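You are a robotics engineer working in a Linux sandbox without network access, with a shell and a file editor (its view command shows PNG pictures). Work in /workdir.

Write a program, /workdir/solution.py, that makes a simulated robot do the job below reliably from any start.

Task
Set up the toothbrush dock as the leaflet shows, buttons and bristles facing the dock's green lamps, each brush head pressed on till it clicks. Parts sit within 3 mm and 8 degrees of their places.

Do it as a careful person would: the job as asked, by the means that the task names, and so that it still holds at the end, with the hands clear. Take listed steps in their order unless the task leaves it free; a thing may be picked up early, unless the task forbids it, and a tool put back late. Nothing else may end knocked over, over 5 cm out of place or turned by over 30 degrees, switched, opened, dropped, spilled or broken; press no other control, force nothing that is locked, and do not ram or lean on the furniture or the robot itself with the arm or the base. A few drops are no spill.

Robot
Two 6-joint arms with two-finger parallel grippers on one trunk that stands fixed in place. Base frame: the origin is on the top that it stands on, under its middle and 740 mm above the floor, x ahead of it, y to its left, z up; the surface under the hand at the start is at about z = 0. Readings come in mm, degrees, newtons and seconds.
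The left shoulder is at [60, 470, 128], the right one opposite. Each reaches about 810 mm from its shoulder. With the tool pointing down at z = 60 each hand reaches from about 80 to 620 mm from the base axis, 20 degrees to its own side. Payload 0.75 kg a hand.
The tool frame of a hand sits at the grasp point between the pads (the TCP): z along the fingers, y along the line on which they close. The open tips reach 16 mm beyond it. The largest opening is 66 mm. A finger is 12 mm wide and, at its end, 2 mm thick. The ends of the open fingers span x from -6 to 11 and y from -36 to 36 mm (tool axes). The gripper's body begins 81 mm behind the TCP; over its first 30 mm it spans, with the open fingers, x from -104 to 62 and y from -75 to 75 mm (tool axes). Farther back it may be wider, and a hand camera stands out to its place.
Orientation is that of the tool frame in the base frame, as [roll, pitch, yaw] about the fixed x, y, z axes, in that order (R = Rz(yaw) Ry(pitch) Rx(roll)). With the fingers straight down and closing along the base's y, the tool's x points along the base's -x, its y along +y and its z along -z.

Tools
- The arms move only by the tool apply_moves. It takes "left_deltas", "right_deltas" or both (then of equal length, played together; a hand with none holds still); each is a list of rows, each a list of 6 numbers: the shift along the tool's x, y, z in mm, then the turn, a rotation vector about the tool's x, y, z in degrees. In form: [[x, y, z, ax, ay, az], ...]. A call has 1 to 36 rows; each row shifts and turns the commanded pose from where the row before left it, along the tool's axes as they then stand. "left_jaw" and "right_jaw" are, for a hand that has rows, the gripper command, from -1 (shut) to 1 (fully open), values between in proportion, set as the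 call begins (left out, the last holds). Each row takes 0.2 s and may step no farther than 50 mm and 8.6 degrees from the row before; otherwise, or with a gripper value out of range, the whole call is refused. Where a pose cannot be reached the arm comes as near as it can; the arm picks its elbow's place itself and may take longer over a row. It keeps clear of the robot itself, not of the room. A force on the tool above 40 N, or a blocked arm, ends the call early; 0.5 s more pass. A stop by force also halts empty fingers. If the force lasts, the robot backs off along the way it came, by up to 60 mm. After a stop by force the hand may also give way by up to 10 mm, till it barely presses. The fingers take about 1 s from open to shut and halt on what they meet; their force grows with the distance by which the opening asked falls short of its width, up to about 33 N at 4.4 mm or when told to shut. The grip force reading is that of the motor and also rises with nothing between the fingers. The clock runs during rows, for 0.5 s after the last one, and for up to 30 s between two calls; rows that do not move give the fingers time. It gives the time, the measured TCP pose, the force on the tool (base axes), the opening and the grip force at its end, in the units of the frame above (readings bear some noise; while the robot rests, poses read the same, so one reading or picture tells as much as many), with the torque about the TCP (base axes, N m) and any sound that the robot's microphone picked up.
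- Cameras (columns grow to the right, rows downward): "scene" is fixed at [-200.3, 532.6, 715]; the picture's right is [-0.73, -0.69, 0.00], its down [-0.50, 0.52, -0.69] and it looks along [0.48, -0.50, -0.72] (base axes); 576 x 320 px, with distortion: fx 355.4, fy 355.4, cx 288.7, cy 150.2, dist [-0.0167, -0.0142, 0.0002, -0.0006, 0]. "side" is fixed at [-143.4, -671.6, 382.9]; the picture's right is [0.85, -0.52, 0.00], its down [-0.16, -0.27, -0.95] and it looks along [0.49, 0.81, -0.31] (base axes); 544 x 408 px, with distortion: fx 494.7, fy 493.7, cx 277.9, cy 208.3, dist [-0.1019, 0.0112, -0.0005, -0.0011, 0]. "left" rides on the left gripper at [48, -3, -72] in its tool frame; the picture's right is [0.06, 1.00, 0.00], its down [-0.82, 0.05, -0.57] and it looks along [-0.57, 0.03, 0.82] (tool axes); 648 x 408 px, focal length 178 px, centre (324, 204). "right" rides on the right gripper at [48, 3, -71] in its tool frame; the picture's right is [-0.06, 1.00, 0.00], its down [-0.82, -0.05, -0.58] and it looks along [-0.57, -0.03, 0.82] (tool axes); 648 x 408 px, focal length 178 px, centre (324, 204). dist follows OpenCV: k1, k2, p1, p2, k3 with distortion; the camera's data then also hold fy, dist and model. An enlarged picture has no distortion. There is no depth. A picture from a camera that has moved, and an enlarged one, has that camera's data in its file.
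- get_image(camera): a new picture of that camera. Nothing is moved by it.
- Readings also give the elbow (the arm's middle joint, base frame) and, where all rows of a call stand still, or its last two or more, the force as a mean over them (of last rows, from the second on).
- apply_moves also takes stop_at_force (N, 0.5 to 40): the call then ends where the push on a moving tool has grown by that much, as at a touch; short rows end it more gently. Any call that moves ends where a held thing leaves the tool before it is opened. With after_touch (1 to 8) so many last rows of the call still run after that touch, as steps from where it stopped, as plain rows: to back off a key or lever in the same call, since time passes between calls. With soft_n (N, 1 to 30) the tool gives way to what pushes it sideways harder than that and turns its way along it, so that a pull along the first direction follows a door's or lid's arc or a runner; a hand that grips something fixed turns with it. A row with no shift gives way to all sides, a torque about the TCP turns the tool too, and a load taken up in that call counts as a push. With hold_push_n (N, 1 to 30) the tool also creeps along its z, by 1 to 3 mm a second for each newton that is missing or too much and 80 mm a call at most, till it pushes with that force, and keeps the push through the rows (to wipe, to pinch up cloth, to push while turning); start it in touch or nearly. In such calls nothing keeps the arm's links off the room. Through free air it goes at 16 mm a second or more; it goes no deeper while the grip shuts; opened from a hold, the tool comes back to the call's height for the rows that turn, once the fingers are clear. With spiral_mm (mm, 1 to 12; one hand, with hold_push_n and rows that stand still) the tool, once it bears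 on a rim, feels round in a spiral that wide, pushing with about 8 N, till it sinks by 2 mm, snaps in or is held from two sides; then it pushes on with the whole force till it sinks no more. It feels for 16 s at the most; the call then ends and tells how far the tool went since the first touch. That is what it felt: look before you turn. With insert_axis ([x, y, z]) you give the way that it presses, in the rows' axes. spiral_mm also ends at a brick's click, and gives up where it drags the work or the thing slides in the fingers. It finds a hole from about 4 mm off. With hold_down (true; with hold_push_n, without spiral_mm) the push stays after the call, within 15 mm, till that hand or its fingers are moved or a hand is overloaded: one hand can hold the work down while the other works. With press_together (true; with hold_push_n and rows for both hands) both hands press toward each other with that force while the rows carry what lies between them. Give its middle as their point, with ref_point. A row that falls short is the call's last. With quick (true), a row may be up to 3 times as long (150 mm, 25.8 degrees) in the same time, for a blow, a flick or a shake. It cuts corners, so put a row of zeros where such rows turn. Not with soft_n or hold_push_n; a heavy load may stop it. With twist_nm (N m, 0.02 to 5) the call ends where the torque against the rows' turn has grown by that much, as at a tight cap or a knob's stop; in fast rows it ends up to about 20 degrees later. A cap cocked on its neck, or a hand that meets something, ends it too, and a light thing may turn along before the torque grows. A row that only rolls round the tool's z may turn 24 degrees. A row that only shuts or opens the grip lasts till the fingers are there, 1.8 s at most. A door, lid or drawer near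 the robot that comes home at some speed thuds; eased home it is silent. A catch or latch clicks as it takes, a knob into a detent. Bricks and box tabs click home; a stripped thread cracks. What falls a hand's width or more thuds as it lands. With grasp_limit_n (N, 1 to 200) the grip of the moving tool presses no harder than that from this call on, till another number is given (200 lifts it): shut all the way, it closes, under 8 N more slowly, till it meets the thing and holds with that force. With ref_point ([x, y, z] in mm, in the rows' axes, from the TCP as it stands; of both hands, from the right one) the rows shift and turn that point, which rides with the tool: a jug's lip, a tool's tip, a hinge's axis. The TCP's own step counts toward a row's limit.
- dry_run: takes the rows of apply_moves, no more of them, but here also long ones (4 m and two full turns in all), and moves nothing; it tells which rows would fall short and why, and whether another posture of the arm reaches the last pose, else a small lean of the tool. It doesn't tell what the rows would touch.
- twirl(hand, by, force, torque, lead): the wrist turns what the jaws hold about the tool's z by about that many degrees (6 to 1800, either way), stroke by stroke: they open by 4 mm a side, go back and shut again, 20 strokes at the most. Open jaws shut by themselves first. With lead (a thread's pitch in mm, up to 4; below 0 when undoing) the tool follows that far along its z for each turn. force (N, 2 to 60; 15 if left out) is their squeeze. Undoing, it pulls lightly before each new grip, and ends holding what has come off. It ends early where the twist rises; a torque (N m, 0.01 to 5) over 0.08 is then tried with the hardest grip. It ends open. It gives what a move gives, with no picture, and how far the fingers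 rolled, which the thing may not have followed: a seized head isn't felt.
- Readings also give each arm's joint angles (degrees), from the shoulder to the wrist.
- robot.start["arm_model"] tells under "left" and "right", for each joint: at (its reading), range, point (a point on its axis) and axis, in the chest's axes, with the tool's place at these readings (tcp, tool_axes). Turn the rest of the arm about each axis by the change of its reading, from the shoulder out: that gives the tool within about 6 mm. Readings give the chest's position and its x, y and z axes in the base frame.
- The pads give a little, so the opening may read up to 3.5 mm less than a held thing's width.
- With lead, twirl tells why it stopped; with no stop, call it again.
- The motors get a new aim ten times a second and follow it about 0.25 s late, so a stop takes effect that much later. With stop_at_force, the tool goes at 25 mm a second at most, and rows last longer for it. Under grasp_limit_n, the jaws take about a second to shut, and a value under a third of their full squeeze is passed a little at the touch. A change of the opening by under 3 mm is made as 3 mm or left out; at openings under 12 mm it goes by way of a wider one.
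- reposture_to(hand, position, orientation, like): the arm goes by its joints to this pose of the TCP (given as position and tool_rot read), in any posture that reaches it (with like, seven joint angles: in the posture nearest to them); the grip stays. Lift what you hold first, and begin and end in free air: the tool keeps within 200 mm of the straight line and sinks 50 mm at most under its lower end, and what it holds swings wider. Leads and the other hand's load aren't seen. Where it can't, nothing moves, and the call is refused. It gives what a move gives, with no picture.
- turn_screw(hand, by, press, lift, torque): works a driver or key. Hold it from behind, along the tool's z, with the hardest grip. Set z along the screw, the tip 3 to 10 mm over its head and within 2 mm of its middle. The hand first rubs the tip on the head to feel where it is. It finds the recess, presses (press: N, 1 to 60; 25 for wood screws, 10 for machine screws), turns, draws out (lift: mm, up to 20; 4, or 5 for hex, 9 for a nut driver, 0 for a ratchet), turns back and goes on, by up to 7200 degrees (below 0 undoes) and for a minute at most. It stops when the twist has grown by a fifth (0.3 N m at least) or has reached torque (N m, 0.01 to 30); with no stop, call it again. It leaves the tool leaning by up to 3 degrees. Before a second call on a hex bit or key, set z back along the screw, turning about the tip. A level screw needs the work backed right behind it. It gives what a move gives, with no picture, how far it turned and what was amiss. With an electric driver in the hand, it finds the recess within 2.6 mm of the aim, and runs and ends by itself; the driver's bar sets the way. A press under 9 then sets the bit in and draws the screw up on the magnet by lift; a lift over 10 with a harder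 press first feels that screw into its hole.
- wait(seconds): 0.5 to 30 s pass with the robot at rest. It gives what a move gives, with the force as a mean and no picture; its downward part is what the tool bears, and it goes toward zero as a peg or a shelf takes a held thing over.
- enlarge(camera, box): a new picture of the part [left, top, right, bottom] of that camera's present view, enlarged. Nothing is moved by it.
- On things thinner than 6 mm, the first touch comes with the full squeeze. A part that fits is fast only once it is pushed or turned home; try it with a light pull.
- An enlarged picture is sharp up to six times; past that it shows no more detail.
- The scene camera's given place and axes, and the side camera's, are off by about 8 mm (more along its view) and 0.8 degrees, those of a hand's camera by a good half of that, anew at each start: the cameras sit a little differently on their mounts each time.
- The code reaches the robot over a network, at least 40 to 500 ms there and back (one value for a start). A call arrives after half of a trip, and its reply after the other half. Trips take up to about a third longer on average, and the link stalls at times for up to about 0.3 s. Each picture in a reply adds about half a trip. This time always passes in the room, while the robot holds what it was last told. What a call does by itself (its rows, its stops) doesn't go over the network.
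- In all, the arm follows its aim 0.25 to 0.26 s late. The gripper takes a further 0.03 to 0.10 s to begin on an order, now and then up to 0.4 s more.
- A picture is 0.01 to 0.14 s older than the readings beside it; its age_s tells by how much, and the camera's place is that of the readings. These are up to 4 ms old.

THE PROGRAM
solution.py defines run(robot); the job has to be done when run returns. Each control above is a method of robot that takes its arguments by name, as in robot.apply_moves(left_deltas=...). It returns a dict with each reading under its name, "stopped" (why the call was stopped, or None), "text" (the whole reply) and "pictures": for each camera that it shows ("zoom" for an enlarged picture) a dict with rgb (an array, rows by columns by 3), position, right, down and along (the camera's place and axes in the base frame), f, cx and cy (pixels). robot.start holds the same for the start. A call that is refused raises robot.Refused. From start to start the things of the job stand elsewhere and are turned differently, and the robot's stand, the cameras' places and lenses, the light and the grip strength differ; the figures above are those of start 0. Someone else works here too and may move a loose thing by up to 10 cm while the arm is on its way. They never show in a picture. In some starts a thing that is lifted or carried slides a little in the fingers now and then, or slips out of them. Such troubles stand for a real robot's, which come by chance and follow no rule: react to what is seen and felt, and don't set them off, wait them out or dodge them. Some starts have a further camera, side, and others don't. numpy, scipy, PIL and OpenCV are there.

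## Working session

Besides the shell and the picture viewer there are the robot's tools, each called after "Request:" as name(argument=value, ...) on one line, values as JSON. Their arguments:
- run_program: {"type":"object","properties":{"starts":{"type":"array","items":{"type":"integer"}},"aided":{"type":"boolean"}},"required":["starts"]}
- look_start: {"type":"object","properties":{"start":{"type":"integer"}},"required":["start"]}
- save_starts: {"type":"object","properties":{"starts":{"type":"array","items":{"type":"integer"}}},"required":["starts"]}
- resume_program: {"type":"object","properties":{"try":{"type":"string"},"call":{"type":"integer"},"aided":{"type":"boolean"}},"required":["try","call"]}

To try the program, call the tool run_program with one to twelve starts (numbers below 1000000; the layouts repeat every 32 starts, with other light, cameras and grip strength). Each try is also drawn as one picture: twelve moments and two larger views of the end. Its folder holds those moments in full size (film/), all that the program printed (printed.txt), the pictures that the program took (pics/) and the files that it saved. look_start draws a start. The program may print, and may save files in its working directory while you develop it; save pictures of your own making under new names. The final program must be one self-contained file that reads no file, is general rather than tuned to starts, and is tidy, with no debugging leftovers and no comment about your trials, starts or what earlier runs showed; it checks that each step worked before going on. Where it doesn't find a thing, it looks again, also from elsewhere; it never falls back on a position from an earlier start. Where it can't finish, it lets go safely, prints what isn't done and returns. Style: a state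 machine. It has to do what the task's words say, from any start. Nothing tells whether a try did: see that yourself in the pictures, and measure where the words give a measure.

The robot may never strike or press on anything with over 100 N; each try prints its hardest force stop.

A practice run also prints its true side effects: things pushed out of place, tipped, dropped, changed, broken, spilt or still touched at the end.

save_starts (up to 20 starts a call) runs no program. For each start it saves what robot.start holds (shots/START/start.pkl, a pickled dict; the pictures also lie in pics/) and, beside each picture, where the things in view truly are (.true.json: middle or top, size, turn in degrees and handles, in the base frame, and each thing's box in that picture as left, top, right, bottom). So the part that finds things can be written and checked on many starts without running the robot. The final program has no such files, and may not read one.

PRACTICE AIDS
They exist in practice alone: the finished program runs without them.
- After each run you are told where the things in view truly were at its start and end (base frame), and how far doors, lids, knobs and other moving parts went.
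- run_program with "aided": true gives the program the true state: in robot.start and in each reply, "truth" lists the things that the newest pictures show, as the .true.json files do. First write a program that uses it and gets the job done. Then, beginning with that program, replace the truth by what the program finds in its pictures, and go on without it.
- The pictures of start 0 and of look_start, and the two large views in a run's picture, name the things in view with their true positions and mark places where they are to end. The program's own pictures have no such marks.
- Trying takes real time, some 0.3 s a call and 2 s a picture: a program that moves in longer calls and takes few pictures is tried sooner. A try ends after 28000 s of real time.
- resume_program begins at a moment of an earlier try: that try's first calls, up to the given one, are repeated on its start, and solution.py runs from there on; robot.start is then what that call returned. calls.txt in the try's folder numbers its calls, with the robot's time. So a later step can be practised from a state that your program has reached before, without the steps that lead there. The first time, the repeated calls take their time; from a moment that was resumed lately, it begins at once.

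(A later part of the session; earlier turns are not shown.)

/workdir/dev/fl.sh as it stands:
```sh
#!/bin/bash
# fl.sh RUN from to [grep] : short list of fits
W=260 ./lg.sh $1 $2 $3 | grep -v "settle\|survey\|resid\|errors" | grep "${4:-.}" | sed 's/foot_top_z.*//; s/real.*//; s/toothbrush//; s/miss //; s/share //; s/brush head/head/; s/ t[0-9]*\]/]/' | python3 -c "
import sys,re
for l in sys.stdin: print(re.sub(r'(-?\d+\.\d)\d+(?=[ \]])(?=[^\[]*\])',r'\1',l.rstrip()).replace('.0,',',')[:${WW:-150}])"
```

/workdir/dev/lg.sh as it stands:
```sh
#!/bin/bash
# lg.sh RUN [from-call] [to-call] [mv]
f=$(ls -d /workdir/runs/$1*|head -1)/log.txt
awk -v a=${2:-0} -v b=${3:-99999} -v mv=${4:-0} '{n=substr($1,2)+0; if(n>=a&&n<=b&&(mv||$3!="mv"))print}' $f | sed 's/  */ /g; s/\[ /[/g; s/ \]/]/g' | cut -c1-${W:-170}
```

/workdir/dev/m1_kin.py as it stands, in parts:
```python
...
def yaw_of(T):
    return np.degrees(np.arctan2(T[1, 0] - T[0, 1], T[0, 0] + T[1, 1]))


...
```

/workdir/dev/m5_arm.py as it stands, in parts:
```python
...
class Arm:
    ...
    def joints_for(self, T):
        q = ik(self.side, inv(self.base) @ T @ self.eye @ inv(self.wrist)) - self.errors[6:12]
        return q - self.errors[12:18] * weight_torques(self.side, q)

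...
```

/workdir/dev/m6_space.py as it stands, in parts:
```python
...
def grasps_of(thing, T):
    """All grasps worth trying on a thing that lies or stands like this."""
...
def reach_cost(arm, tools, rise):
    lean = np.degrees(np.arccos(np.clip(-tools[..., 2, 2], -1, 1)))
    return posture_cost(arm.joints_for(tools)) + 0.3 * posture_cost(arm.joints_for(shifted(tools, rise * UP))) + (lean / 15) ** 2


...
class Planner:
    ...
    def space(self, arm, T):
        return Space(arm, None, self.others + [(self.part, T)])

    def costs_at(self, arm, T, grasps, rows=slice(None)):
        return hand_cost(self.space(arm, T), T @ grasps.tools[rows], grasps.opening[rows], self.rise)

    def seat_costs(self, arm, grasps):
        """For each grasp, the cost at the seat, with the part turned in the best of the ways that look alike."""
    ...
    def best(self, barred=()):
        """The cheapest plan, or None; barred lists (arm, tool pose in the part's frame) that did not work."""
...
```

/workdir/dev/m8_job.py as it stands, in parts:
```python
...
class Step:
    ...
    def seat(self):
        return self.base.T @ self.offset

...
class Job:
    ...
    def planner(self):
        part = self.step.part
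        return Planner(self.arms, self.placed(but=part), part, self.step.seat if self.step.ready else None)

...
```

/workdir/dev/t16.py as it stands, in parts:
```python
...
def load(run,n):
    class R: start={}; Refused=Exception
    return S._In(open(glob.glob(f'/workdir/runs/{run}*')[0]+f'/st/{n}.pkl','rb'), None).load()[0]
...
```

```bash
cd /workdir/dev; cat m5_arm.py; cat dev_trace.py; cat t16.py; cat sm.sh; cat build.py
```

```text
from m4_parts import *  # BUILD-DROP
from m0_dev import *  # BUILD-DROP
# ---------------------------------------------------------------- arms and their calibration

PLAY = np.array([0.1, 0.75, 0.38, 0.28, 0.38, 0.16])        # degrees by which a moving joint trails its command
REST_SCATTER = spread_of(0.1, 0.3, 0.22, 0.2, 0.25, 0.15)     # degrees by which it comes to rest off the expected place
STIFFNESS = np.array([0.75, 4.6, 3.9, 0.7, 0.65, 0.2])      # N m per degree
CAMERA_MOUNT = {"left": step_of([47.4, -2.8, -72.35, -28.1, -26.45, 83.66]), "right": step_of([47.35, 2.9, -70.9, -26.87, -28.54, 90.22])}
ARM_DOUBT = np.array([4, 4, 4, 0.5, 0.5, 0.5] + [2.2] * 6 + [0.01, 0.15, 0.15, 0.3, 0.3, 0.01] + [5, 5, 5, 0.4, 0.4, 0.4])
CAMERA_NOISE = spread_of(0.5, 0.5, 0.5, 0.12, 0.12, 0.12)
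FULL_OPENING = 66.0


class Interrupted(Exception):
    """A move ended before its last row, or the thing in the hand is gone."""


class Arm:
    """An arm: where its fingers and camera truly are, and moves that allow for the play in its joints."""

    def __init__(self, robot, side):
        self.robot, self.side = robot, side
        self.eye = CAMERA_MOUNT[side]   # the camera, seen from the fingers
        self.set_errors(np.zeros(len(ARM_DOUBT)))
        self.load, self.in_hand, self.held_width = None, None, 0.0
        self.heard_click = False
        self.take(robot.start)
        self.resync()

    def set_errors(self, errors):
        """Errors of the base's pose, the joints' zeros, their sag under weight, and the camera's mount."""
        self.errors = errors
        self.base = pose(SHOULDER[self.side]) @ step_of(errors[:6]) @ pose(-SHOULDER[self.side])
        self.wrist = CAMERA_MOUNT[self.side] @ step_of(errors[18:])

    def bent(self, q):
        return q + self.errors[6:12] + self.errors[12:18] * weight_torques(self.side, q)

    def camera_at(self, q):
        return self.base @ fk(self.side, self.bent(q)) @ self.wrist

    def tool_at(self, q):
        return self.camera_at(q) @ inv(self.eye)

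    def joints_for(self, T):
        q = ik(self.side, inv(self.base) @ T @ self.eye @ inv(self.wrist)) - self.errors[6:12]
        return q - self.errors[12:18] * weight_torques(self.side, q)

    def camera_rates(self, q):
        """How the camera's pose, in its own axes, changes with each of the errors."""
        camera = fk(self.side, self.bent(q)) @ self.wrist
        joints = adjoint(pose(R=camera[:3, :3].T)) @ jacobian(self.side, self.bent(q), camera[:3, 3])
        return np.hstack([adjoint(inv(camera) @ pose(SHOULDER[self.side])), joints, joints * weight_torques(self.side, q), np.eye(6)])

    @property
    def tool(self):
        return self.tool_at(self.q)

    @property
    def dropped(self):
        return self.load is not None and self.opening < self.held_width - max(1.5, 0.35 * self.held_width)

    def take(self, reply):
        turn = Rotation.from_euler("xyz", reply[self.side + "_tool_rot"], degrees=True)
        self.q = ik(self.side, pose(reply[self.side + "_position"], turn.as_matrix()))
        self.opening = float(reply[self.side + "_gripper_width"])
        self.force = np.array(reply[self.side + "_force"], float)
        if self.load:
            self.load.put(self.tool @ self.in_hand)
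        self.listen(reply)

    def listen(self, reply):
        self.heard_click |= any("heard" in line and ("snap" in line or "click" in line) for line in reply["text"].splitlines())

    def resync(self):
        """Takes the command to stand where the arm does."""
        self.command, self.goal, self.lead, self.trim = self.q.copy(), self.q.copy(), np.zeros(6), np.zeros(6)
        J = jacobian(self.side, self.q, np.zeros(3))
        self.command_doubt = 36 * J @ REST_SCATTER @ J.T

    def send(self, commands, opening=None, **options):
        """Plays a list of joint commands as rows."""
        rows = []
        for command in commands:
            whole = six(inv(fk(self.side, self.command)) @ fk(self.side, command))
            parts = 1 + int(max(np.linalg.norm(whole[:3]) / 45, np.linalg.norm(whole[3:]) / 8.2))
            poses = fk(self.side, np.linspace(self.command, command, parts + 1))
            rows += six(inv(poses[:-1]) @ poses[1:]).tolist()
            self.command = np.array(command)
        if opening is not None:
            options[self.side + "_jaw"] = float(np.clip(2 * opening / FULL_OPENING - 1, -1, 1))
        for first in range(0, len(rows), 36):
            reply = self.robot.apply_moves(**{self.side + "_deltas": rows[first:first + 36]}, **options)
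            self.take(reply)
            trace_move(self, reply, len(rows))  # DEV
            if reply["stopped"] or "out of reach" in reply["text"]:
                self.resync()
                raise Interrupted(reply["stopped"] or "a pose was out of reach")
            if self.dropped:
                self.goal = self.command - self.lead - self.trim
                raise Interrupted("the fingers are empty")

    def follow(self, path, pace=30.0, **options):
        """Goes through a list of joint angles at so many mm a row, each joint led by its play."""
        commands = []
        for q in path:
            ends = fk(self.side, np.linspace(self.goal, q, 5))
            steps = six(inv(ends[:-1]) @ ends[1:])
            length = max(np.linalg.norm(steps[:, :3], axis=1).sum() / pace, np.linalg.norm(steps[:, 3:], axis=1).sum() / min(7.0, pace / 2))
            for point in np.linspace(self.goal, q, 2 + int(length))[1:]:
                self.lead = np.clip(self.lead + 10 * (point - self.goal), -PLAY, PLAY)
                self.goal = point
                commands.append(point + self.lead + self.trim)
        self.send(commands + commands[-1:], **options)

    def travel(self, path, pace=30.0, **options):
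        """A move through free air; what is left of the way then shows where the command truly stands."""
        self.trim = np.zeros(6)
        self.follow(path, pace, **options)
        J = jacobian(self.side, self.q, np.zeros(3))
        noise = J @ REST_SCATTER @ J.T
        gain = self.command_doubt @ np.linalg.inv(self.command_doubt + noise)
        self.command = self.command + np.linalg.solve(J, gain @ J @ np.clip(self.q - self.goal, -3, 3))
        self.command_doubt = (np.eye(6) - gain) @ self.command_doubt + 0.002 * noise

    def correct(self, gain, goal=None):
        """Takes part of what the joints still lack into the next commands."""
        self.trim = self.trim + gain * np.clip((self.goal if goal is None else goal) - self.q, -1.5, 1.5)

    def slide(self, *ends, pace=15.0, **options):
        """Takes the tool along straight ways from the last goal through these poses."""
        poses = [self.tool_at(self.goal)]
        for end in ends:
            way = six(inv(poses[-1]) @ end)
            count = 1 + int(max(np.linalg.norm(way[:3]) / (0.95 * pace), np.linalg.norm(way[3:]) / 6))
            poses += [poses[-1] @ step_of(way * k / count) for k in range(1, count + 1)]
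        path = self.joints_for(np.array(poses[1:]))
        if joint_room(path).min() < -0.4:
            raise Interrupted("the way is out of reach")
        self.follow(path, pace, **options)

    def settle(self, T, tolerance, point=(0, 0, 0), tries=4, rise=10.0):
        """Comes to rest at a pose from above, every joint leaning the way that it will go on; the miss counts at a point of the tool."""
        q, above = self.joints_for(np.array([T, shifted(T, rise * UP)]))
        if joint_room(np.array([q, above])).min() < -0.4:
            raise Interrupted("the place is out of reach")
        way = np.where(q < above, -1, 1) * np.maximum(np.abs(q - above), 0.25)
        for attempt in range(tries):
            self.follow([q - way, q], 6.0)
            miss = np.r_[carry(self.tool, point) - carry(T, point), six(self.tool @ inv(T))[3:]]
            trace("settle", miss, self.goal - self.q)  # DEV
            if max(np.linalg.norm(miss[:2]), abs(miss[2]) / 3, np.linalg.norm(miss[3:])) < tolerance:
                return
            if attempt < tries - 1:
                self.correct(0.7 if attempt == 0 else 0.45)

    def push(self, T, force, point):
        """Aims at a pose, with the joints' commands so far ahead that the tool pushes with this force at a point."""
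        ahead = np.degrees(jacobian(self.side, self.q, point)[:3].T @ force) / 1000 / STIFFNESS
        self.goal = self.joints_for(T)
        self.send(list(np.linspace(self.command, self.goal + self.lead + self.trim + ahead, 4)[[1, 2, 3, 3]]))

    def relax(self):
        """Brings the command back to where the arm stands, so that it stops pressing."""
        self.goal, self.lead, self.trim = self.q.copy(), np.zeros(6), np.zeros(6)
        self.send(list(np.linspace(self.command, self.goal, 3)[1:]))

    def set_opening(self, opening, **options):
        self.send([self.command] * 5, opening, **options)


class Calibration:
    """Fits the errors of both arms, and the places of the things that they saw, to all sightings at once."""

    def __init__(self, arms):
        self.arms, self.marks, self.sightings = arms, [], []
        self.cov = np.diag(np.tile(ARM_DOUBT ** 2, len(arms)))

    def _rates(self, arm, q, seen, mark):
        rates = np.zeros((6, len(self.arms) * len(ARM_DOUBT) + 3 * len(self.marks)))
        first = self.arms.index(arm) * len(ARM_DOUBT)
        rates[:, first:first + len(ARM_DOUBT)] = adjoint(inv(seen)) @ arm.camera_rates(q)
        if mark is not None:
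            first = len(self.arms) * len(ARM_DOUBT) + 3 * mark
            rates[:, first:first + 3] = -np.eye(6)[:, [0, 1, 5]]
        return rates

    def doubt(self, arm, q, T, mark=None, last_view=None):
        """Covariance, in a thing's axes, of where it appears to this arm's camera, given its mark or its last view."""
        seen = inv(arm.camera_at(q)) @ T
        rates = self._rates(arm, q, seen, mark)
        if mark is None and last_view:
            rates -= self._rates(*last_view, inv(last_view[0].camera_at(last_view[1])) @ T, None)
        return rates @ self.cov @ rates.T + 2 * moved_spread(inv(seen), CAMERA_NOISE)

    def add(self, arm, q, fit, mark=None):
        """Takes in the sighting of a thing that stands on the table, and returns the number of its mark."""
        seen = inv(arm.camera_at(q)) @ fit.T
        if mark is None:
            mark = len(self.marks)
            self.marks.append(upright(*fit.T[:2, 3], 0, yaw_of(fit.T)))
        info = fit.info / 1.5
        weight = info @ np.linalg.inv(np.eye(6) + moved_spread(inv(seen), CAMERA_NOISE) @ info)
        self.sightings.append((arm, q, seen, (weight + weight.T) / 2, mark))
        for _ in range(3):
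            self._improve()
        return mark

    def _improve(self):
        errors = np.concatenate([arm.errors for arm in self.arms] + [np.zeros(3 * len(self.marks))])
        prior = np.concatenate([np.tile(ARM_DOUBT ** -2, len(self.arms)), np.full(3 * len(self.marks), 1e-6)])
        normal, pull = np.diag(prior), prior * errors
        for arm, q, seen, weight, mark in self.sightings:
            miss, rates = six(inv(self.marks[mark]) @ arm.camera_at(q) @ seen), self._rates(arm, q, seen, mark)
            normal += rates.T @ weight @ rates
            pull += rates.T @ weight @ miss
        self.cov = np.linalg.inv(normal)
        errors -= self.cov @ pull
        for k, arm in enumerate(self.arms):
            arm.set_errors(errors[k * len(ARM_DOUBT):(k + 1) * len(ARM_DOUBT)])
        for k, (x, y, yaw) in enumerate(errors[len(self.arms) * len(ARM_DOUBT):].reshape(-1, 3)):
            self.marks[k] = self.marks[k] @ upright(x, y, 0, yaw)


import pickle, time, os
np.set_printoptions(precision=2, suppress=True, linewidth=220)
_LOG = open('log.txt', 'w'); _T0 = time.time(); _N = {'fit': 0, 'call': 0, 't': 0, 'truth': {}}
def trace(*a):
    print(f"[{_N['call']} t{_N['t']:.0f}]", *[round(x, 2) if isinstance(x, float) else x for x in a], file=_LOG, flush=True)
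def trace_move(arm, reply, rows):
    trace('   mv', arm.side[0], rows, arm.tool[:3, 3].round(), 'err', arm.goal - arm.q, 'cmd', arm.command - arm.q, 'q', arm.q.round(), 'F', arm.force.round(), 'w', arm.opening, reply['stopped'] or '',
          _extra(reply))
    if _extra(reply): trace('TEXT', _extra(reply))
def _extra(reply): return ' | '.join(l for l in reply['text'].splitlines() if not l.startswith(('t:', 'left_', 'right_', 'chest', 'left joints', 'right joints')))
def _true(t, T):
    c = carry(T, t.middle); tr = [x for x in _N.get('now') or [] if all(w in x['name'] for w in t.name.split()[:2])]
    if not tr: return ''
    x = min(tr, key=lambda x: np.linalg.norm(x['centre'] - c))
    return f"true {np.round(x['centre'], 1).tolist()} {x['yaw']:.0f}" + ''.join(f' {k}={v}' for k, v in x.items() if k not in ('name', 'centre', 'yaw', 'box', 'size'))
def trace_fit(pics, thing, T, cov, others, fit, starts):
    _N['fit'] += 1; n = _N['fit']; pic = pics[0]
    trace(' fit', n, thing.name, pic.arm.side[0], f'share {fit.share:.2f} n {fit.count} miss {fit.miss:.2f} sur {fit.surprise:.1f} f {pic.f:.0f}', 'moved', six(inv(T) @ fit.T), _true(thing, fit.T))
    os.makedirs('fits', exist_ok=True)
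    pickle.dump(dict(pics=[dict(png=cv2.imencode('.png', p.raw.astype(np.uint8))[1], gain=(p.rgb.sum((0, 1)) / p.raw.sum((0, 1))), f=p.f, centre=p.centre, camera=p.camera) for p in pics],
                     name=thing.name, T=T, cov=cov, fit=fit.T, share=fit.share, starts=np.array(starts), opening=pic.opening, tool=pic.arm.tool_at(pic.q),
                     riders=[(t.name, o) for t, o in thing.riders.items()], others=[(t.name, t.T) for t in _N['job'].eyes.known(thing) if any(s is t.shape for s, _ in others)]), open(f'fits/{n}.pkl', 'wb'))
def trace_state(job, state):
    _N['job'] = job
    trace('STATE', state.name, job.step.part.name if job.step else '', f'real {time.time() - _T0:.0f} cpu {time.process_time():.0f}')
    os.makedirs('st', exist_ok=True)
    if not os.path.exists(f"st/{_N['call']}.pkl"): _Out(open(f"st/{_N['call']}.pkl", 'wb'), job).dump((job, state, _N['call'], _N['truth']))
class _Out(pickle.Pickler):
    def __init__(s, f, job): super().__init__(f); s.job = job
    def persistent_id(s, o):
        if isinstance(o, type) and globals().get(o.__name__) is o and o.__module__ == __name__: return ('cls', o.__name__)
        if isinstance(o, _Spy): return ('robot',)
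        if isinstance(o, Shape): return ('shape', [t.name for t in s.job.things if t.shape is o][0])
        if isinstance(o, np.ndarray) and o.size > 200000: return ('big',)
class _In(pickle.Unpickler):
    def __init__(s, f, robot):
        super().__init__(f); s.robot = robot
        L = [make_pole(), make_dock(), make_leaflet(), make_tray(), *make_holders()] + [make_handle(c) for c, _ in BRUSHES] + [make_ring(c) for _, c in BRUSHES] + [make_head(k) for k in (1, 2, 3)]
        s.shapes = {t.name: t.shape for t in L}
    def persistent_load(s, p):
        return globals()[p[1]] if p[0] == 'cls' else s.robot if p[0] == 'robot' else s.shapes[p[1]] if p[0] == 'shape' else None
def _resume(robot, path):
    job, state, _N['call'], _N['truth'] = _In(open(path, 'rb'), _Spy(robot)).load()
    _N['fit'] = 1000; job.run(state)
def trace_trouble(e):
    import traceback
    trace('INTERRUPTED', e) if isinstance(e, Interrupted) else trace('BUG', traceback.format_exc())
def trace_plan(job):
    p = job.plan; T = job.step.part.T @ p.tool
    trace('PLAN', job.step.part.name, p.arm.side, f'cost {p.cost:.1f} lean {180 - lean_of(T):.0f}', 'q', p.arm.joints_for(T).round(), 'spot', None if p.spot is None else six(p.spot).round())
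def trace_survey(job):
    for t in job.things[1:]:
        if t.T is None: trace('  survey', t.name, None); continue
        c = carry(t.T, t.middle); tr = [x for x in _N['truth'].values() if all(w in x['name'] for w in t.name.split()[:2])]
        tr = min(tr, key=lambda x: np.linalg.norm(x['centre'] - c)) if tr else None
        trace('  survey', t.name, t.T[:3, 3].round(1), round(yaw_of(t.T), 1), round(lean_of(t.T), 1), *(('off', (c - tr['centre'])[:2].round(1), round(wrap(yaw_of(t.T) - tr['yaw']), 1)) if tr else ()))
    for a in job.arms: trace('  errors', a.errors)
    for arm, q, seen, w, mark in job.eyes.calibration.sightings: trace('  resid', arm.side[0], mark, q.round(), six(inv(job.eyes.calibration.marks[mark]) @ arm.camera_at(q) @ seen))
class _Spy:
    def __init__(s, robot): s._r = robot; s.start = robot.start; s.Refused = robot.Refused; s._see(robot.start)
    def _see(s, r):
        _N['t'] = r.get('t', _N['t']); _N['now'] = r.get('truth')
        for x in r.get('truth') or []: _N['truth'][x['name'] + (str(x['centre']) if 'head' in x['name'] else '')] = x
    def __getattr__(s, k):
        def call(**a):
            _N['call'] += 1; r = getattr(s._r, k)(**a); s._see(r); return r
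        return call
import sys, importlib.util, numpy as np
spec=importlib.util.spec_from_file_location('sol','/workdir/solution.py'); S=importlib.util.module_from_spec(spec); sys.modules['sol']=S
import os; os.chdir('/tmp'); spec.loader.exec_module(S)
import glob
def load(run,n):
    class R: start={}; Refused=Exception
    return S._In(open(glob.glob(f'/workdir/runs/{run}*')[0]+f'/st/{n}.pkl','rb'), None).load()[0]
if __name__=='__main__':
  for n in (62,84,102,124):
    job=load('018',n); a=job.arms[1]; q=a.q
    sh,el,wr=S.link_points(a,q); b=S.hand_balls(66); P=S.carry(a.tool,b[:,:3])
    g=[S.Space._to_rod(P[None,k:k+1],b[k:k+1,3],sh,el,0)[0] for k in range(len(P))]
    print(n,q.round(),sh.round(),el.round(),wr.round(),a.tool[:3,3].round(),min(g),b[np.argmin(g)], job.space(a).gaps(q[None],66)[0,:3])
#!/bin/bash
# sm.sh RUN_DIRPREFIX [from] [to] : digest of a log
W=${W:-150} ./lg.sh $1 ${2:-0} ${3:-99999} | grep "PLAN\|INTERR\|LOST\|BUG\|Error\|TEXT\|judge\|STATE \(SURVEY\|VERIFY\|LET_GO\|PUT_ASIDE\|PARK\)" | grep -v "TEXT stops so far: [0-9]*, the hardest at [0-9]* N$"
import sys,re
final='final' in sys.argv; extra=[a for a in sys.argv[1:] if a.endswith('.py')]
mods=['m1_kin','m2_shape','m3_edge','m4_parts','m5_arm','m6_space','m7_eyes','m8_job']
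top,body=[],[]
for m in mods:
    for l in open(f'/workdir/dev/{m}.py').read().rstrip().split('\n')+['','']:
        if l.endswith('# BUILD-DROP') or (final and l.endswith('# DEV')): continue
        if l.endswith('# BUILD-TOP'): top.append(l.replace('  # BUILD-TOP','')); continue
        body.append(l)
top=sorted(set(top),key=lambda l:('scipy' in l,'enum' not in l and 'contextlib' not in l,l))
head=open('/workdir/dev/head.txt').read()
src=head+'\n'.join(top)+'\n\n'+'\n'.join(body).rstrip()+'\n'
if not final:
    src=src.replace('    Job(robot).run()','    Job(_Spy(robot)).run()')+'\n'+open('/workdir/dev/dev_trace.py').read()
    for a in sys.argv[1:]:
        if '@' in a:
            import glob
            r,n=a.split('@'); src+=f"\ndef run(robot): _resume(robot, '{glob.glob('/workdir/runs/'+r+'*')[0]}/st/{n}.pkl')\n"
    for e in extra: src+='\n'+open('/workdir/dev/'+e).read()
else: src=src.replace(' as trouble:',':')
compile(src,'solution.py','exec'); open('/workdir/solution.py','w').write(src); print(len(src.splitlines()),'lines')
```

```bash
cd /workdir/dev; ls /workdir/runs | tail -8; ./sm.sh 023_start8 | tail -32; ls /workdir/runs/023_start8*/ 
```

```text
022_start5
022_start7
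023_start1
023_start2
023_start5
023_start6
023_start8
023_start9
[17 t22] STATE SURVEY real 10 cpu 0
[84 t174] PLAN drip tray left cost 25.6 lean 28 q [-63. -4. 146. 18. 61. 25.] spot None
[109 t212] judge drip tray [0.51 -0. -0.21 -0.05 -0.57 0.3] True 0.0
[109 t212] PLAN black handle left cost 2.6 lean 1 q [3. -4. 115. -2. 69. 60.] spot None
[139 t251] judge black handle [0.08 0.13 -1.03 0.03 0.01 -0.46] True -0.46
[139 t251] PLAN pink handle left cost 2.8 lean 0 q [-19. -5. 115. -2. 69. -67.] spot None
[162 t282] judge pink handle [0.05 0.04 -0.19 0.09 -0.14 -0.87] True -0.87
[162 t282] PLAN teal handle left cost 2.8 lean 0 q [-8. -6. 116. -2. 69. 30.] spot None
[185 t314] judge teal handle [0.04 -0.55 0.04 0.21 -0.06 0.33] True 0.33
[185 t314] PLAN green ring left cost 4.3 lean 10 q [-74. 34. 81. -13. 64. -93.] spot None
[210 t347] judge green ring [0.4 0.42 0.24 0.04 0.03 129.96] True 0.0
[210 t347] PLAN yellow ring left cost 6.8 lean 20 q [-54. 53. 47. -8. 60. -166.] spot None
[247 t397] judge yellow ring [0.51 0.02 -0.17 0.18 0.07 30.15] True 0.0
[247 t397] PLAN orange ring left cost 1.7 lean 0 q [-53. 38. 73. -2. 68. 23.] spot None
[271 t427] judge orange ring [-0.5 -0.1 -0.04 0.07 0.04 139.53] True 0.0
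[271 t427] PLAN brush head 1 right cost 11.5 lean 0 q [44. 9. 116. -1. 54. 91.] spot [310. 0. 0. 0. 0. 60.]
[292 t462] PLAN brush head 1 left cost 1.3 lean 0 q [-61. 42. 63. -2. 74. 56.] spot None
[328 t512] TEXT heard: snap
[333 t518] judge brush head 1 [-0.02 0.07 0.32 -0.26 0.15 0.25] True 0.0
[333 t518] PLAN brush head 2 right cost 11.6 lean 0 q [50. 14. 109. -1. 57. 87.] spot [275. 35. 0. -0. -0. -120.]
[353 t549] PLAN brush head 2 left cost 1.5 lean 0 q [-63. 32. 81. -2. 66. 54.] spot None
[385 t594] TEXT heard: snap
[390 t599] judge brush head 2 [-0.08 0.3 -0.67 -0.36 0.21 -0.62] True 0.0
[390 t599] STATE VERIFY real 385 cpu 36
[393 t604] judge drip tray [0.93 0.11 -0.35 -0.43 0.2 0.41] True 0.0
[396 t607] judge brush head 1 [-0.62 -1.02 0.52 -0.08 0.18 0.88] True 0.0
[397 t607] judge black handle [0.3 0.36 -0.61 -0.23 -0.17 -0.59] True -0.15
[400 t611] judge brush head 2 [0.01 -0.39 0.2 -0.16 0.24 -1.56] True 0.0
[401 t611] judge pink handle [-0.16 -0.33 0.1 -0.14 -0.07 1.24] True 0.46
[404 t615] judge teal handle [0.08 -1.01 0.38 -0.05 -0.06 -1.18] True -1.18
[404 t615] STATE PARK real 396 cpu 37
calls.txt
film
film.png
fits
log.txt
pics
printed.txt
solution.py
st
```

```bash
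cd /workdir/dev; cat > t26.py <<'E'
from t16 import *
job=load('023_start8',390)
st=job.steps[-1]; job.step=st; P=job.planner()
g=S.grasps_of(st.part,st.part.T)
print(st.part.T[:3,3],S.yaw_of(st.part.T),st.seat[:3,3],S.yaw_of(st.seat), st.failures)
for a in job.arms:
    pk=P.costs_at(a,st.part.T,g); se=P.seat_costs(a,g)
    rc=S.reach_cost(a,st.seat@g.tools,88)
    print(a.side,np.isfinite(pk).sum(),pk.min(),np.isfinite(se).sum(),se.min(),'reach',np.isfinite(rc).sum(),rc.min())
    rows=np.flatnonzero(np.isfinite(rc))
    if len(rows):
        gaps=P.space(a,st.seat).gaps(a.joints_for((st.seat@g.tools)[rows]),36,tips_may_touch=True)
        o=np.argsort(-gaps.min(1))[:8]
        for k in o: print(rows[k], gaps[k].min().round(1), gaps[k].argmin(), rc[rows[k]].round(1), a.joints_for(st.seat@g.tools[rows[k]]).round())
print(P.best(st.barred))
E
python3 t26.py; grep -n "LIMIT\|def joint_room" -A3 m1_kin.py | head -40
```

```text
[ 294.46 -116.57   -4.81] -82.16490304190793 [177.9  159.75 177.31] -153.74977807432867 0
left 0 inf 151 0.7007032661122172 reach 242 1.3267134024039563e-05
117 10.8 33 8.1 [-72. -30. 131.   8.  38. -17.]
335 10.7 33 11.0 [-73. -33. 137.  13.  30. 157.]
323 10.7 33 10.6 [ -64.  -33.  137.  -15.   30. -166.]
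115 10.7 33 5.8 [-71. -27. 126.   5.  46. -14.]
334 10.7 33 8.2 [-72. -31. 132.   8.  38. 162.]
125 10.7 33 5.7 [-74. -22. 120.  10.  56. -29.]
332 10.7 33 5.9 [-71. -28. 127.   5.  45. 165.]
303 10.7 33 4.2 [ -71.    8.   86.    2.  106. -170.]
right 0 inf 5 10.912923056893222 reach 5 9.843533811508422
309 10.8 33 10.3 [ 75.  33.  56.  17.  53. -22.]
95 10.7 33 11.5 [ 74.  28.  67.  24.  43. 150.]
107 10.7 33 10.1 [ 71.  31.  62.  32.  51. 136.]
119 10.7 33 10.4 [ 68.  36.  54.  38.  60. 127.]
94 10.7 33 9.8 [ 74.  32.  58.  17.  52. 157.]
None
166:def joint_room(q):
167-    """Degrees left to the nearest working limit of a joint, or till the wrist is too near the turret's axis."""
168-    lift, fore = np.radians(q[..., 1]), np.radians(q[..., 1] + q[..., 2])
169-    out = UPPER_ARM * np.sin(lift) + ELBOW_OFFSET * np.cos(lift) + FOREARM * np.sin(fore)
```

View /workdir/runs/023_start8/film.png

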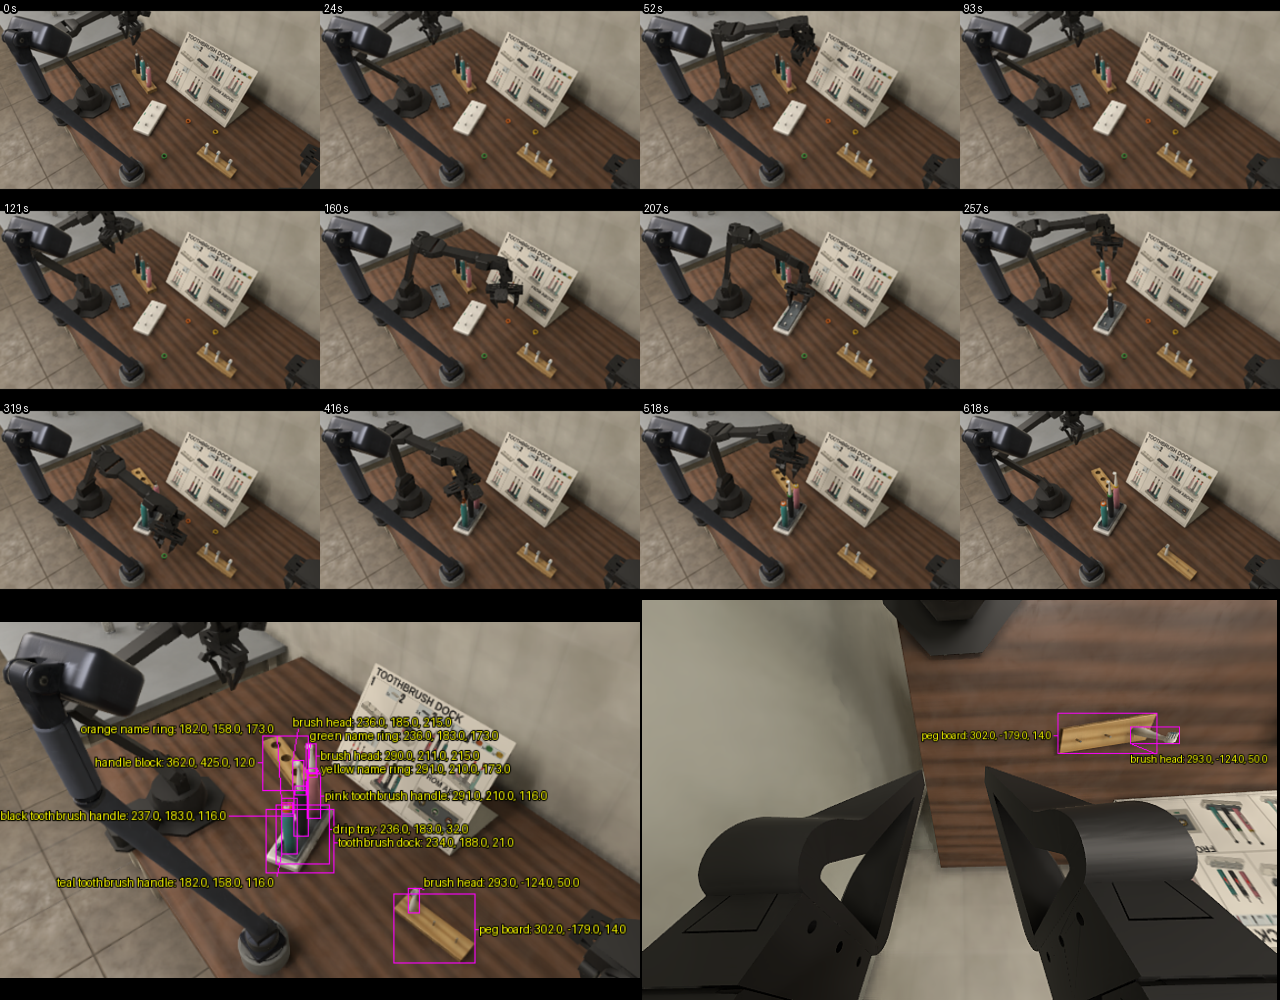

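```bash
cd /workdir/dev; grep "survey\|guesses" /workdir/runs/023_start8/log.txt | cut -c1-220; WW=175 ./fl.sh 023_start8 60 84 "head\|board"
```

```text
[50 t89] guesses leaflet [(1.34, array([556., 128.,   0.,   0.,   0., -90.])), (0.88, array([568., 236.,   0.,  -0.,  -0., -94.])), (0.87, array([652., 188.,   0.,   0.,   0., -62.]))]
[53 t100] guesses peg board [(2.07, array([ 301., -178.,    0.,    0.,    0.,   96.])), (1.34, array([ 294., -143.,    0.,    0.,    0.,   96.])), (0.9, array([ 308., -213.,    0.,    0.,    0.,  102.]))]
[56 t109] guesses handle block [(0.57, array([350., 431.,   0.,   0.,   0.,  90.])), (0.34, array([357., 396.,   0.,   0.,   0.,  84.]))]
[59 t114] guesses drip tray [(1.38, array([203., 424.,   0.,   0.,   0.,  78.])), (0.94, array([196., 389.,   0.,   0.,   0.,  78.])), (0.56, array([203., 459.,   0.,   0.,   0.,  84.]))]
[69 t136] guesses green ring [(1.48, array([150., -11.,   0.,   0.,   0.,   0.]))]
[72 t147] guesses yellow ring [(1.74, array([414., -68.,   0.,   0.,   0.,   0.]))]
[74 t150] guesses orange ring [(1.88, array([360.,  61.,   0.,   0.,   0.,   0.]))]
[82 t170] guesses brush head 3 [(1.16, array([ 290., -120.,    0.,    0.,    0.,    0.])), (0.41, array([-65., 239.,   8., -89., -16.,  16.])), (0.24, array([ -5., 173.,   8., -89., -16.,  16.])), (0.23, array([-97., 200
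[84 t174]   survey dock [230.  189.4   0. ] -154.8 0.0 off [-4.   1.4] -0.8
[84 t174]   survey leaflet [553.7 132.7  -0.7] -88.8 0.1 off [-6.1 -2.5] -0.8
[84 t174]   survey peg board [ 305.8 -172.3    0. ] 97.8 0.0 off [-0.2  0.7] 179.8
[84 t174]   survey handle block [362.8 424.    0. ] 80.4 0.0 off [-3.2  0. ] 179.4
[84 t174]   survey drip tray [194.5 413.6  -1.3] 74.9 0.5 off [-3.4  1.6] -0.1
[84 t174]   survey black handle [373.5 487.9   0.4] -120.4 0.8 off [-1.3 -0.6] 0.6
[84 t174]   survey pink handle [352.5 360.2   4.7] -85.7 0.1 off [-3.4  0.1] -0.7
[84 t174]   survey teal handle [363.  424.7   4. ] -91.6 0.2 off [-2.8  0.7] -0.6
[84 t174]   survey green ring [149.5 -14.3  -1.1] -0.0 0.1 off [-4.5 -0.3] 56.0
[84 t174]   survey yellow ring [413.7 -66.6   0.7] -0.0 0.1 off [-3.3  1.4] -10.0
[84 t174]   survey orange ring [357.1  58.3  -0.5] 0.0 0.1 off [-5.9  0.3] -23.0
[84 t174]   survey brush head 1 [ 310.6 -225.8   12.3] -82.9 0.2 off [-1.5  2.3] -0.9
[84 t174]   survey brush head 2 [ 302.9 -172.6   12.6] -82.3 0.3 off [-1.3  1.4] -0.3
[84 t174]   survey brush head 3 [ 294.5 -116.6   -4.8] -82.2 0.0 off [-1.5  2.4] -0.2
[80] fit 24 head 1 r 0.75 n 80 0.45 sur 0.6 f 724 moved [1.3 2.5 0.2 0.2 0.2 179.3] true [312, -228, 50.0] -82 tilt=0
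[82] fit 25 head 2 r 1.00 n 95 0.31 sur 0.9 f 802 moved [0.0 2.9 0.6 -0.0 0.4 179.9] true [304, -174, 50.0] -82 tilt=0
[82] guesses head 3 [(1.16, array([290., -120., 0., 0., 0., 0.])), (0.41, array([-65., 239., 8., -89., -16., 16.])), (0.24, array([-5., 173., 8., -89., -16., 16.])), (0.23, ar
[84] fit 26 head 3 r 0.77 n 33 0.33 sur 2.1 f 868 moved [4.4 3.4 -4.8 -0.0 0.0 -82.1] true [296, -119, 50.0] -82 tilt=0
```

```bash
cd /workdir/dev; W=230 ./lg.sh 023_start1 84 94 1 | cut -c1-330 | head -30; echo; W=230 ./lg.sh 023_start5 85 94 1 | cut -c1-330| head -30; echo;  W=230 ./lg.sh 023_start6 114 123 1 | cut -c1-330 | head -30
```

```text
[84 t168] mv l 5 [109. 160. 27.] err [-0.28 -0.89 -0.15 -0.52 0.13 0.23] cmd [-0.18 -0.14 0.23 -0.8 -0.25 0.39] q [-69. 3. 131. -29. 43. 96.] F [1. -0. 1.] w 20.1 
[85 t169] mv l 4 [107. 157. 22.] err [-0.05 -0.26 0.08 -0.05 -0.12 0.09] cmd [-0.12 -0.05 0.37 -0.64 -0.42 0.39] q [-70. 4. 132. -31. 41. 98.] F [-0. 2. 7.] w 20.4 
[85 t169] settle [0.1 0.36 -1.12 0.29 0.13 0.06] [-0.05 -0.26 0.08 -0.05 -0.12 0.09]
[86 t169] fit 26 drip tray l share 0.88 n 177 miss 0.47 sur 0.4 f 332 moved [-0.2 0.49 -0.08 0.01 0.02 -0.04] true [56.0, 224.0, 8.0] 126 tilt=0 foot_top_z=[0.0, 16.0]
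[86 t169] grasp off [1.07 -0.44 0.46 0.22 0.08 -0.19]
[87 t171] mv l 5 [108. 157. 22.] err [-0.16 -0.22 0.05 0.29 0.07 -0.06] cmd [-0.23 -0. 0.34 -0.3 -0.23 0.23] q [-70. 4. 132. -31. 41. 98.] F [-0. 1. 9.] w 2.1 
[87 t171] grip 2.1 2.5
[88 t173] mv l 8 [109. 161. 78.] err [-0.31 -0.45 -0.28 -0.58 -0.33 0.11] cmd [-0.23 -1.2 -0.66 -0.3 0.05 -0.05] q [-69. -4. 127. -25. 53. 90.] F [-0. 0. -3.] w 2.1 
[89 t173] fit 27 drip tray l share 0.92 n 193 miss 0.36 sur 1.1 f 324 moved [-0.28 0.53 -0.94 0.02 0.2 0.6] true [57.0, 228.0, 65.0] 126 tilt=1 foot_top_z=[56.0, 74.0]
[89 t173] fit 28 drip tray l share 0.92 n 193 miss 0.36 sur 0.4 f 324 moved [-0.3 0.52 -0.93 0.01 0.2 0.62] true [57.0, 228.0, 65.0] 126 tilt=1 foot_top_z=[56.0, 74.0]
[89 t173] STATE CARRY drip tray real 91 cpu 16
[90 t175] mv l 12 [207. 183. 90.] err [14.32 3.94 -2. 4.66 16.21 29.47] cmd [14.42 4.69 -2.38 4.94 16.59 29.63] q [-54. -3. 122. -19. 58. 119.] F [-1. 3. -0.] w 0.0 stopped in row 6 (left hand): the held thing left the tool; the c
[90 t175] TEXT stopped in row 6 (left hand): the held thing left the tool; the commanded pose is now the measured one
[90 t175] INTERRUPTED stopped in row 6 (left hand): the held thing left the tool; the commanded pose is now the measured one
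[90 t175] STATE RECOVER drip tray real 92 cpu 16
[91 t177] mv l 5 [207. 183. 90.] err [-0. 0.02 -0.02 0.06 0.02 -0.23] cmd [-0. 0.02 -0.02 0.06 0.02 -0.23] q [-54. -3. 122. -19. 58. 119.] F [-1. 0. 0.] w 20.1 
[92 t179] mv l 9 [206. 185. 179.] err [0.13 0.29 -0.49 -0.4 0.14 0.51] cmd [0.07 -0.46 -0.87 -0.12 0.52 0.35] q [-54. -9. 111. -17. 74. 113.] F [0. -0. -2.] w 20.1 
[92 t179] STATE SURVEY drip tray real 93 cpu 16
[93 t185] mv l 24 [292. 229. 317.] err [-0.49 -0.74 0.29 0.49 -0.24 -0.24] cmd [-0.39 0.01 -0.09 0.77 0.14 -0.4] q [-46. -2. 75. -2. 106. -44.] F [-1. 1. -1.] w 65.4 

[85 t200] mv l 5 [213. 329. 26.] err [0.23 -0.29 -0.29 -0.01 -0.2 0.5] cmd [0.33 0.46 0.09 -0.29 -0.58 0.66] q [-44. -12. 146. 2. 48. 1.] F [0. 0. 1.] w 66.0 
[86 t202] mv l 4 [215. 329. 17.] err [-0.19 -0.3 -0.1 -0.11 -0.06 -0.27] cmd [0.05 0.28 0.11 0.16 -0.56 -0.14] q [-43. -11. 147. 2. 45. 1.] F [2. -1. 0.] w 66.0 
[86 t202] settle [-0.45 1.74 -1.46 0.37 0.28 -0.17] [-0.19 -0.3 -0.1 -0.11 -0.06 -0.27]
[87 t204] mv l 5 [215. 328. 17.] err [0.28 -0.16 -0.29 -0.38 0.39 0.39] cmd [0.38 0.21 -0.16 -0.19 -0.16 0.34] q [-44. -11. 147. 2. 44. 1.] F [0. -1. 1.] w 66.0 
[87 t204] settle [-0.84 0.67 -1.66 0.24 -0.13 -0.16] [0.28 -0.16 -0.29 -0.38 0.39 0.39]
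[88 t205] mv l 5 [216. 328. 19.] err [-0. 0.27 -0.14 -0.07 0.1 0.28] cmd [0.23 0.56 -0.14 -0.04 -0.27 0.41] q [-44. -11. 147. 2. 45. 1.] F [-1. -0. 2.] w 66.0 
[88 t205] settle [-0.01 0.23 0.47 -0.12 -0.2 0.24] [-0. 0.27 -0.14 -0.07 0.1 0.28]
[89 t205] fit 28 drip tray l share 1.00 n 263 miss 0.27 sur 1.3 f 246 moved [-0.03 0.37 -0.96 0.03 0.38 -0.03] true [210.0, 330.0, 8.0] 138 tilt=0 foot_top_z=[0.0, 16.0]
[89 t205] grasp off [0.17 0.54 -0.43 -0.03 -0.18 -0.27]
[90 t208] mv l 5 [215. 328. 19.] err [0.08 0.08 -0.06 -0.07 -0.09 0.37] cmd [0.31 0.37 -0.06 -0.05 -0.46 0.49] q [-44. -11. 147. 2. 45. 1.] F [-0. -1. 2.] w 55.5 
[90 t208] grip 55.5 56.0
[91 t210] mv l 8 [214. 331. 78.] err [-0.2 0.47 -0.49 -0.16 -0.34 -0.22] cmd [-0.12 -0.28 -0.87 -0.09 0.04 -0.06] q [-43. -21. 141. 2. 61. 1.] F [0. 0. -2.] w 12.7 stopped in row 8 (left hand): the held thing left the tool; the co
[91 t210] TEXT stopped in row 8 (left hand): the held thing left the tool; the commanded pose is now the measured one
[91 t210] INTERRUPTED stopped in row 8 (left hand): the held thing left the tool; the commanded pose is now the measured one
[91 t210] STATE RECOVER drip tray real 102 cpu 15
[92 t213] mv l 5 [214. 331. 78.] err [0.04 -0.03 0.02 -0.12 -0.09 0.09] cmd [0.04 -0.03 0.02 -0.12 -0.09 0.09] q [-43. -21. 141. 2. 61. 1.] F [-1. 0. -1.] w 66.0 
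[93 t215] mv l 9 [212. 331. 168.] err [0.11 0.47 -0.37 0.24 0.08 0.02] cmd [0.07 -0.28 -0.75 -0.04 0.46 0.18] q [-44. -28. 128. 2. 81. 1.] F [-0. -0. -1.] w 66.0 
[93 t215] STATE SURVEY drip tray real 104 cpu 15
[94 t218] mv l 8 [292. 228. 316.] err [-0.06 -1.19 0.57 0.03 -0.62 -0.11] cmd [-0.16 -0.44 0.19 -0.25 -0.24 -0.27] q [-47. -1. 74. 2. 109. -44.] F [-2. 2. -2.] w 66.0 

[114 t251] mv l 5 [252. 278. 26.] err [-0.01 -0.37 -0.32 0.03 -0.06 -0.15] cmd [0.09 0.38 0.06 -0.25 -0.44 0.01] q [-45. -1. 134. -1. 49. -129.] F [1. -1. 1.] w 65.8 
[115 t252] mv l 4 [254. 277. 17.] err [-0.16 -0.34 -0.02 -0.08 -0.09 0.05] cmd [-0.06 0.19 0.17 0.22 -0.5 -0.2] q [-45. 0. 134. -0. 47. -129.] F [-0. -0. 1.] w 65.8 
[115 t252] settle [-0.12 1.44 -1.69 0.36 0.28 0.15] [-0.16 -0.34 -0.02 -0.08 -0.09 0.05]
[116 t254] mv l 5 [254. 276. 17.] err [-0.01 -0.33 -0.03 -0.05 0.19 -0.32] cmd [-0.02 -0.03 0.15 0.2 -0.29 -0.54] q [-45. 0. 134. -0. 47. -129.] F [1. -0. 1.] w 65.8 
[116 t254] settle [-0.03 0.21 -1.66 0.14 0.09 -0.36] [-0.01 -0.33 -0.03 -0.05 0.19 -0.32]
[117 t254] fit 34 drip tray l share 0.99 n 263 miss 0.39 sur 1.0 f 238 moved [0.31 0.21 -0.82 -0.13 0.19 0.07] true [249.0, 272.0, 8.0] -95 tilt=0 foot_top_z=[0.0, 16.0]
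[117 t254] grasp off [0.09 -0.18 1.76 -0.15 -0.12 0.43]
[118 t256] mv l 5 [255. 276. 17.] err [0. -0.33 -0.1 -0.31 0.36 0.46] cmd [-0.01 -0.04 0.08 -0.07 -0.12 0.25] q [-45. 0. 134. -0. 47. -130.] F [1. -0. 7.] w 55.6 
[118 t256] grip 55.6 56.0
[119 t258] mv l 8 [252. 277. 76.] err [0.1 -0.38 -0.22 0.05 -0.3 0.01] cmd [0. -1.13 -0.6 -0.23 0.08 0.17] q [-45. -8. 129. -1. 61. -129.] F [0. 0. -2.] w 55.6 
[120 t258] fit 35 drip tray l share 0.97 n 247 miss 0.36 sur 0.6 f 231 moved [0.14 0.27 -0.29 0. 0.03 0.13] true [247.0, 273.0, 67.0] -95 tilt=1 foot_top_z=[58.0, 76.0]
[120 t258] fit 36 drip tray l share 0.97 n 251 miss 0.36 sur 0.3 f 231 moved [0.15 0.27 -0.33 -0.02 0.02 0.14] true [247.0, 273.0, 67.0] -95 tilt=1 foot_top_z=[58.0, 76.0]
[120 t258] STATE CARRY drip tray real 127 cpu 19
[121 t260] mv l 13 [282. 190. 90.] err [-14.32 25.32 -40.98 -0.16 14.16 32.21] cmd [-14.42 26.07 -41.36 0.12 14.54 32.37] q [-52. 6. 109. -0. 67. -113.] F [-1. 2. -1.] w 7.2 stopped in row 5 (left hand): the held thing left the to
[121 t260] TEXT stopped in row 5 (left hand): the held thing left the tool; the commanded pose is now the measured one
[121 t260] INTERRUPTED stopped in row 5 (left hand): the held thing left the tool; the commanded pose is now the measured one
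[121 t260] STATE RECOVER drip tray real 128 cpu 19
[122 t263] mv l 5 [282. 190. 90.] err [-0.03 -0.02 0.03 0.23 -0.02 -0.23] cmd [-0.03 -0.02 0.03 0.23 -0.02 -0.23] q [-52. 6. 109. -0. 67. -113.] F [0. 0. 0.] w 66.0 
[123 t265] mv l 9 [280. 192. 178.] err [0. 0.15 -0.53 0.2 -0.04 0.05] cmd [-0.1 -0.6 -0.91 -0.08 0.34 0.21] q [-52. 1. 98. -0. 84. -113.] F [0. 0. -2.] w 66.0 
[123 t265] STATE SURVEY drip tray real 129 cpu 19
```

```bash
cd /workdir/dev; WW=175 ./fl.sh 023_start2 106 122 | head -20; echo; WW=175 ./fl.sh 023_start6 400 425 | head -24; cat ds.py
```

```text
[107] fit 33 drip tray l 1.00 n 264 0.24 sur 0.3 f 287 moved [-0.1 -0.3 -0.2 -0.0 0.0 -0.0] true [391, 349, 8.0] -89 tilt=0
[110] fit 34 drip tray l 0.01 n 3 0.62 sur 0.8 f 239 moved [0.1 -0.5 -0.3 0.0 0.0 0.7] true [405, 424, 9.0] -90 tilt=1
[110] fit 35 drip tray l 0.03 n 7 0.41 sur 1.4 f 239 moved [-2.4 -1.6 0.4 -0.0 -0.0 3.3] true [405, 424, 9.0] -90 tilt=1
[111] fit 36 drip tray l 0.24 n 59 0.36 sur 2.7 f 239 moved [-7.5 -14.5 -0.2 -0.0 -0.0 -0.2] true [405, 424, 9.0] -90 tilt=0
[111] fit 37 drip tray l 0.45 n 86 0.42 sur 1.6 f 239 moved [14.8 -14.7 -0.3 -0.0 -0.1 -0.2] true [405, 424, 9.0] -90 tilt=0
[111] LOST drip tray
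[111] STATE RECOVER drip tray
[112] STATE SURVEY drip tray

[401] fit 160 head 1 r 0.99 n 107 0.40 sur 0.6 f 692 moved [-0.5 0.6 0.4 0.0 0.0 -0.6] true [461, -152, 50.0] -59 tilt=0
[404] fit 161 head 1 r 0.00 n 0 9.00 sur 0.0 f 342 moved [0. 0. 0. 0. 0. 0.] true [461, -152, 50.0] -59 tilt=0
[404] fit 162 head 1 r 0.00 n 0 9.00 sur 0.0 f 342 moved [0. 0. 0. 0. 0. 0.] true [461, -152, 50.0] -59 tilt=0
[405] fit 163 head 1 r 0.00 n 0 9.00 sur 0.0 f 342 moved [0. 0. 0. 0. 0. 0.] true [461, -152, 50.0] -59 tilt=0
[405] fit 164 head 1 r 0.00 n 0 9.00 sur 0.0 f 342 moved [0. 0. 0. 0. 0. 0.] true [461, -152, 50.0] -59 tilt=0
[405] LOST head 1
[405] STATE RECOVER head 1
[406] STATE SURVEY head 1
[422] fit 165 peg board r 1.00 n 99 0.29 sur 1.3 f 778 moved [-0.2 0.6 -0.3 1.0 0.3 -0.3] true [463, -151, 14.0] -59 tilt=0
[424] fit 166 head 1 r 0.97 n 76 0.34 sur 0.7 f 625 moved [-0.3 0.1 1.3 0.4 -0.0 0.6] true [461, -152, 50.0] -59 tilt=0
import re,glob,numpy as np
def fits(run, name=''):
    """(n, call, name, state, true centre, true yaw, tilt, held)"""
    out=[]; state=''; held=False
    for l in open(glob.glob(f'/workdir/runs/{run}*')[0]+'/log.txt'):
        m=re.match(r'\[(\d+) t\d+\] STATE (\w+)',l)
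        if m:
            state=m[2]
            if state in('RELEASE','CHOOSE'): held=False
        if '] grip ' in l: held=True
        m=re.match(r'\[(\d+) t\d+\]  fit (\d+) (.*?) [lr] share (\S+) .*true \[(.*?)\] (\S+) tilt=(\d+)',l)
        if m and name in m[3]: out.append(dict(n=int(m[2]),call=int(m[1]),name=m[3],share=float(m[4]),state=state,c=np.array(eval('['+m[5]+']')),yaw=float(m[6]),tilt=int(m[7]),held=held,run=run))
    return out
```

```bash
cd /workdir/dev; W=200 ./lg.sh 023_start6 398 405 1 | grep -v "  fit" | cut -c1-200 | head; python3 vf.py 023_start6 161p 160p
```

```text
[398 t694] fit 158 orange ring r share 1.00 n 35 miss 0.17 sur 0.2 f 969 moved [-0.14 0.05 -0.01 0.19 -0.1 0.01] true [312.0, 25.0, 173.0] -9 tilt=0 foot_top_z=[168.0, 177.0]
[399 t694] fit 159 teal handle r share 0.75 n 141 miss 0.50 sur 0.4 f 533 moved [0.01 0.6 -0.1 -0.08 -0.03 -0.03] true [312.0, 25.0, 116.0] 15 tilt=0 foot_top_z=[28.0, 203.0]
[399 t694] judge orange ring [0.15 0.11 0.53 -0.12 -0.24 -59.61] True 0.0
[399 t694] STATE CHOOSE orange ring real 389 cpu 37
[399 t694] PLAN brush head 1 right cost 6.0 lean 20 q [45. 36. 74. -20. 71. 93.] spot None
[399 t694] STATE PICK brush head 1 real 389 cpu 37
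[400 t700] mv r 22 [469. -148. 126.] err [-0.05 -0.96 0.15 -0.03 0.18 0.17] cmd [-0.15 -0.21 0.53 -0.31 -0.2 0.33] q [45. 32. 65. -19. 84. 87.] F [-0. 0. 1.] w 36.2 
[401 t700] fit 160 brush head 1 r share 0.99 n 107 miss 0.40 sur 0.6 f 692 moved [-0.55 0.67 0.43 0.09 0.05 -0.62] true [461.0, -152.0, 50.0] -59 tilt=0 foot_top_z=[12.0, 88.0]
[402 t702] mv r 7 [469. -149. 47.] err [-0.02 -0.89 0.2 0.08 0.06 0.08] cmd [0.08 -0.14 0.58 -0.2 -0.32 0.24] q [45. 37. 72. -20. 73. 92.] F [1. 1. 0.] w 36.2 
[403 t704] mv r 4 [469. -149. 42.] err [0.12 -0.32 0.08 -0.09 0.06 0.06] cmd [0.21 -0.11 0.58 -0.32 -0.28 0.26] q [45. 37. 73. -20. 72. 93.] F [1. 1. 1.] w 36.2 
```

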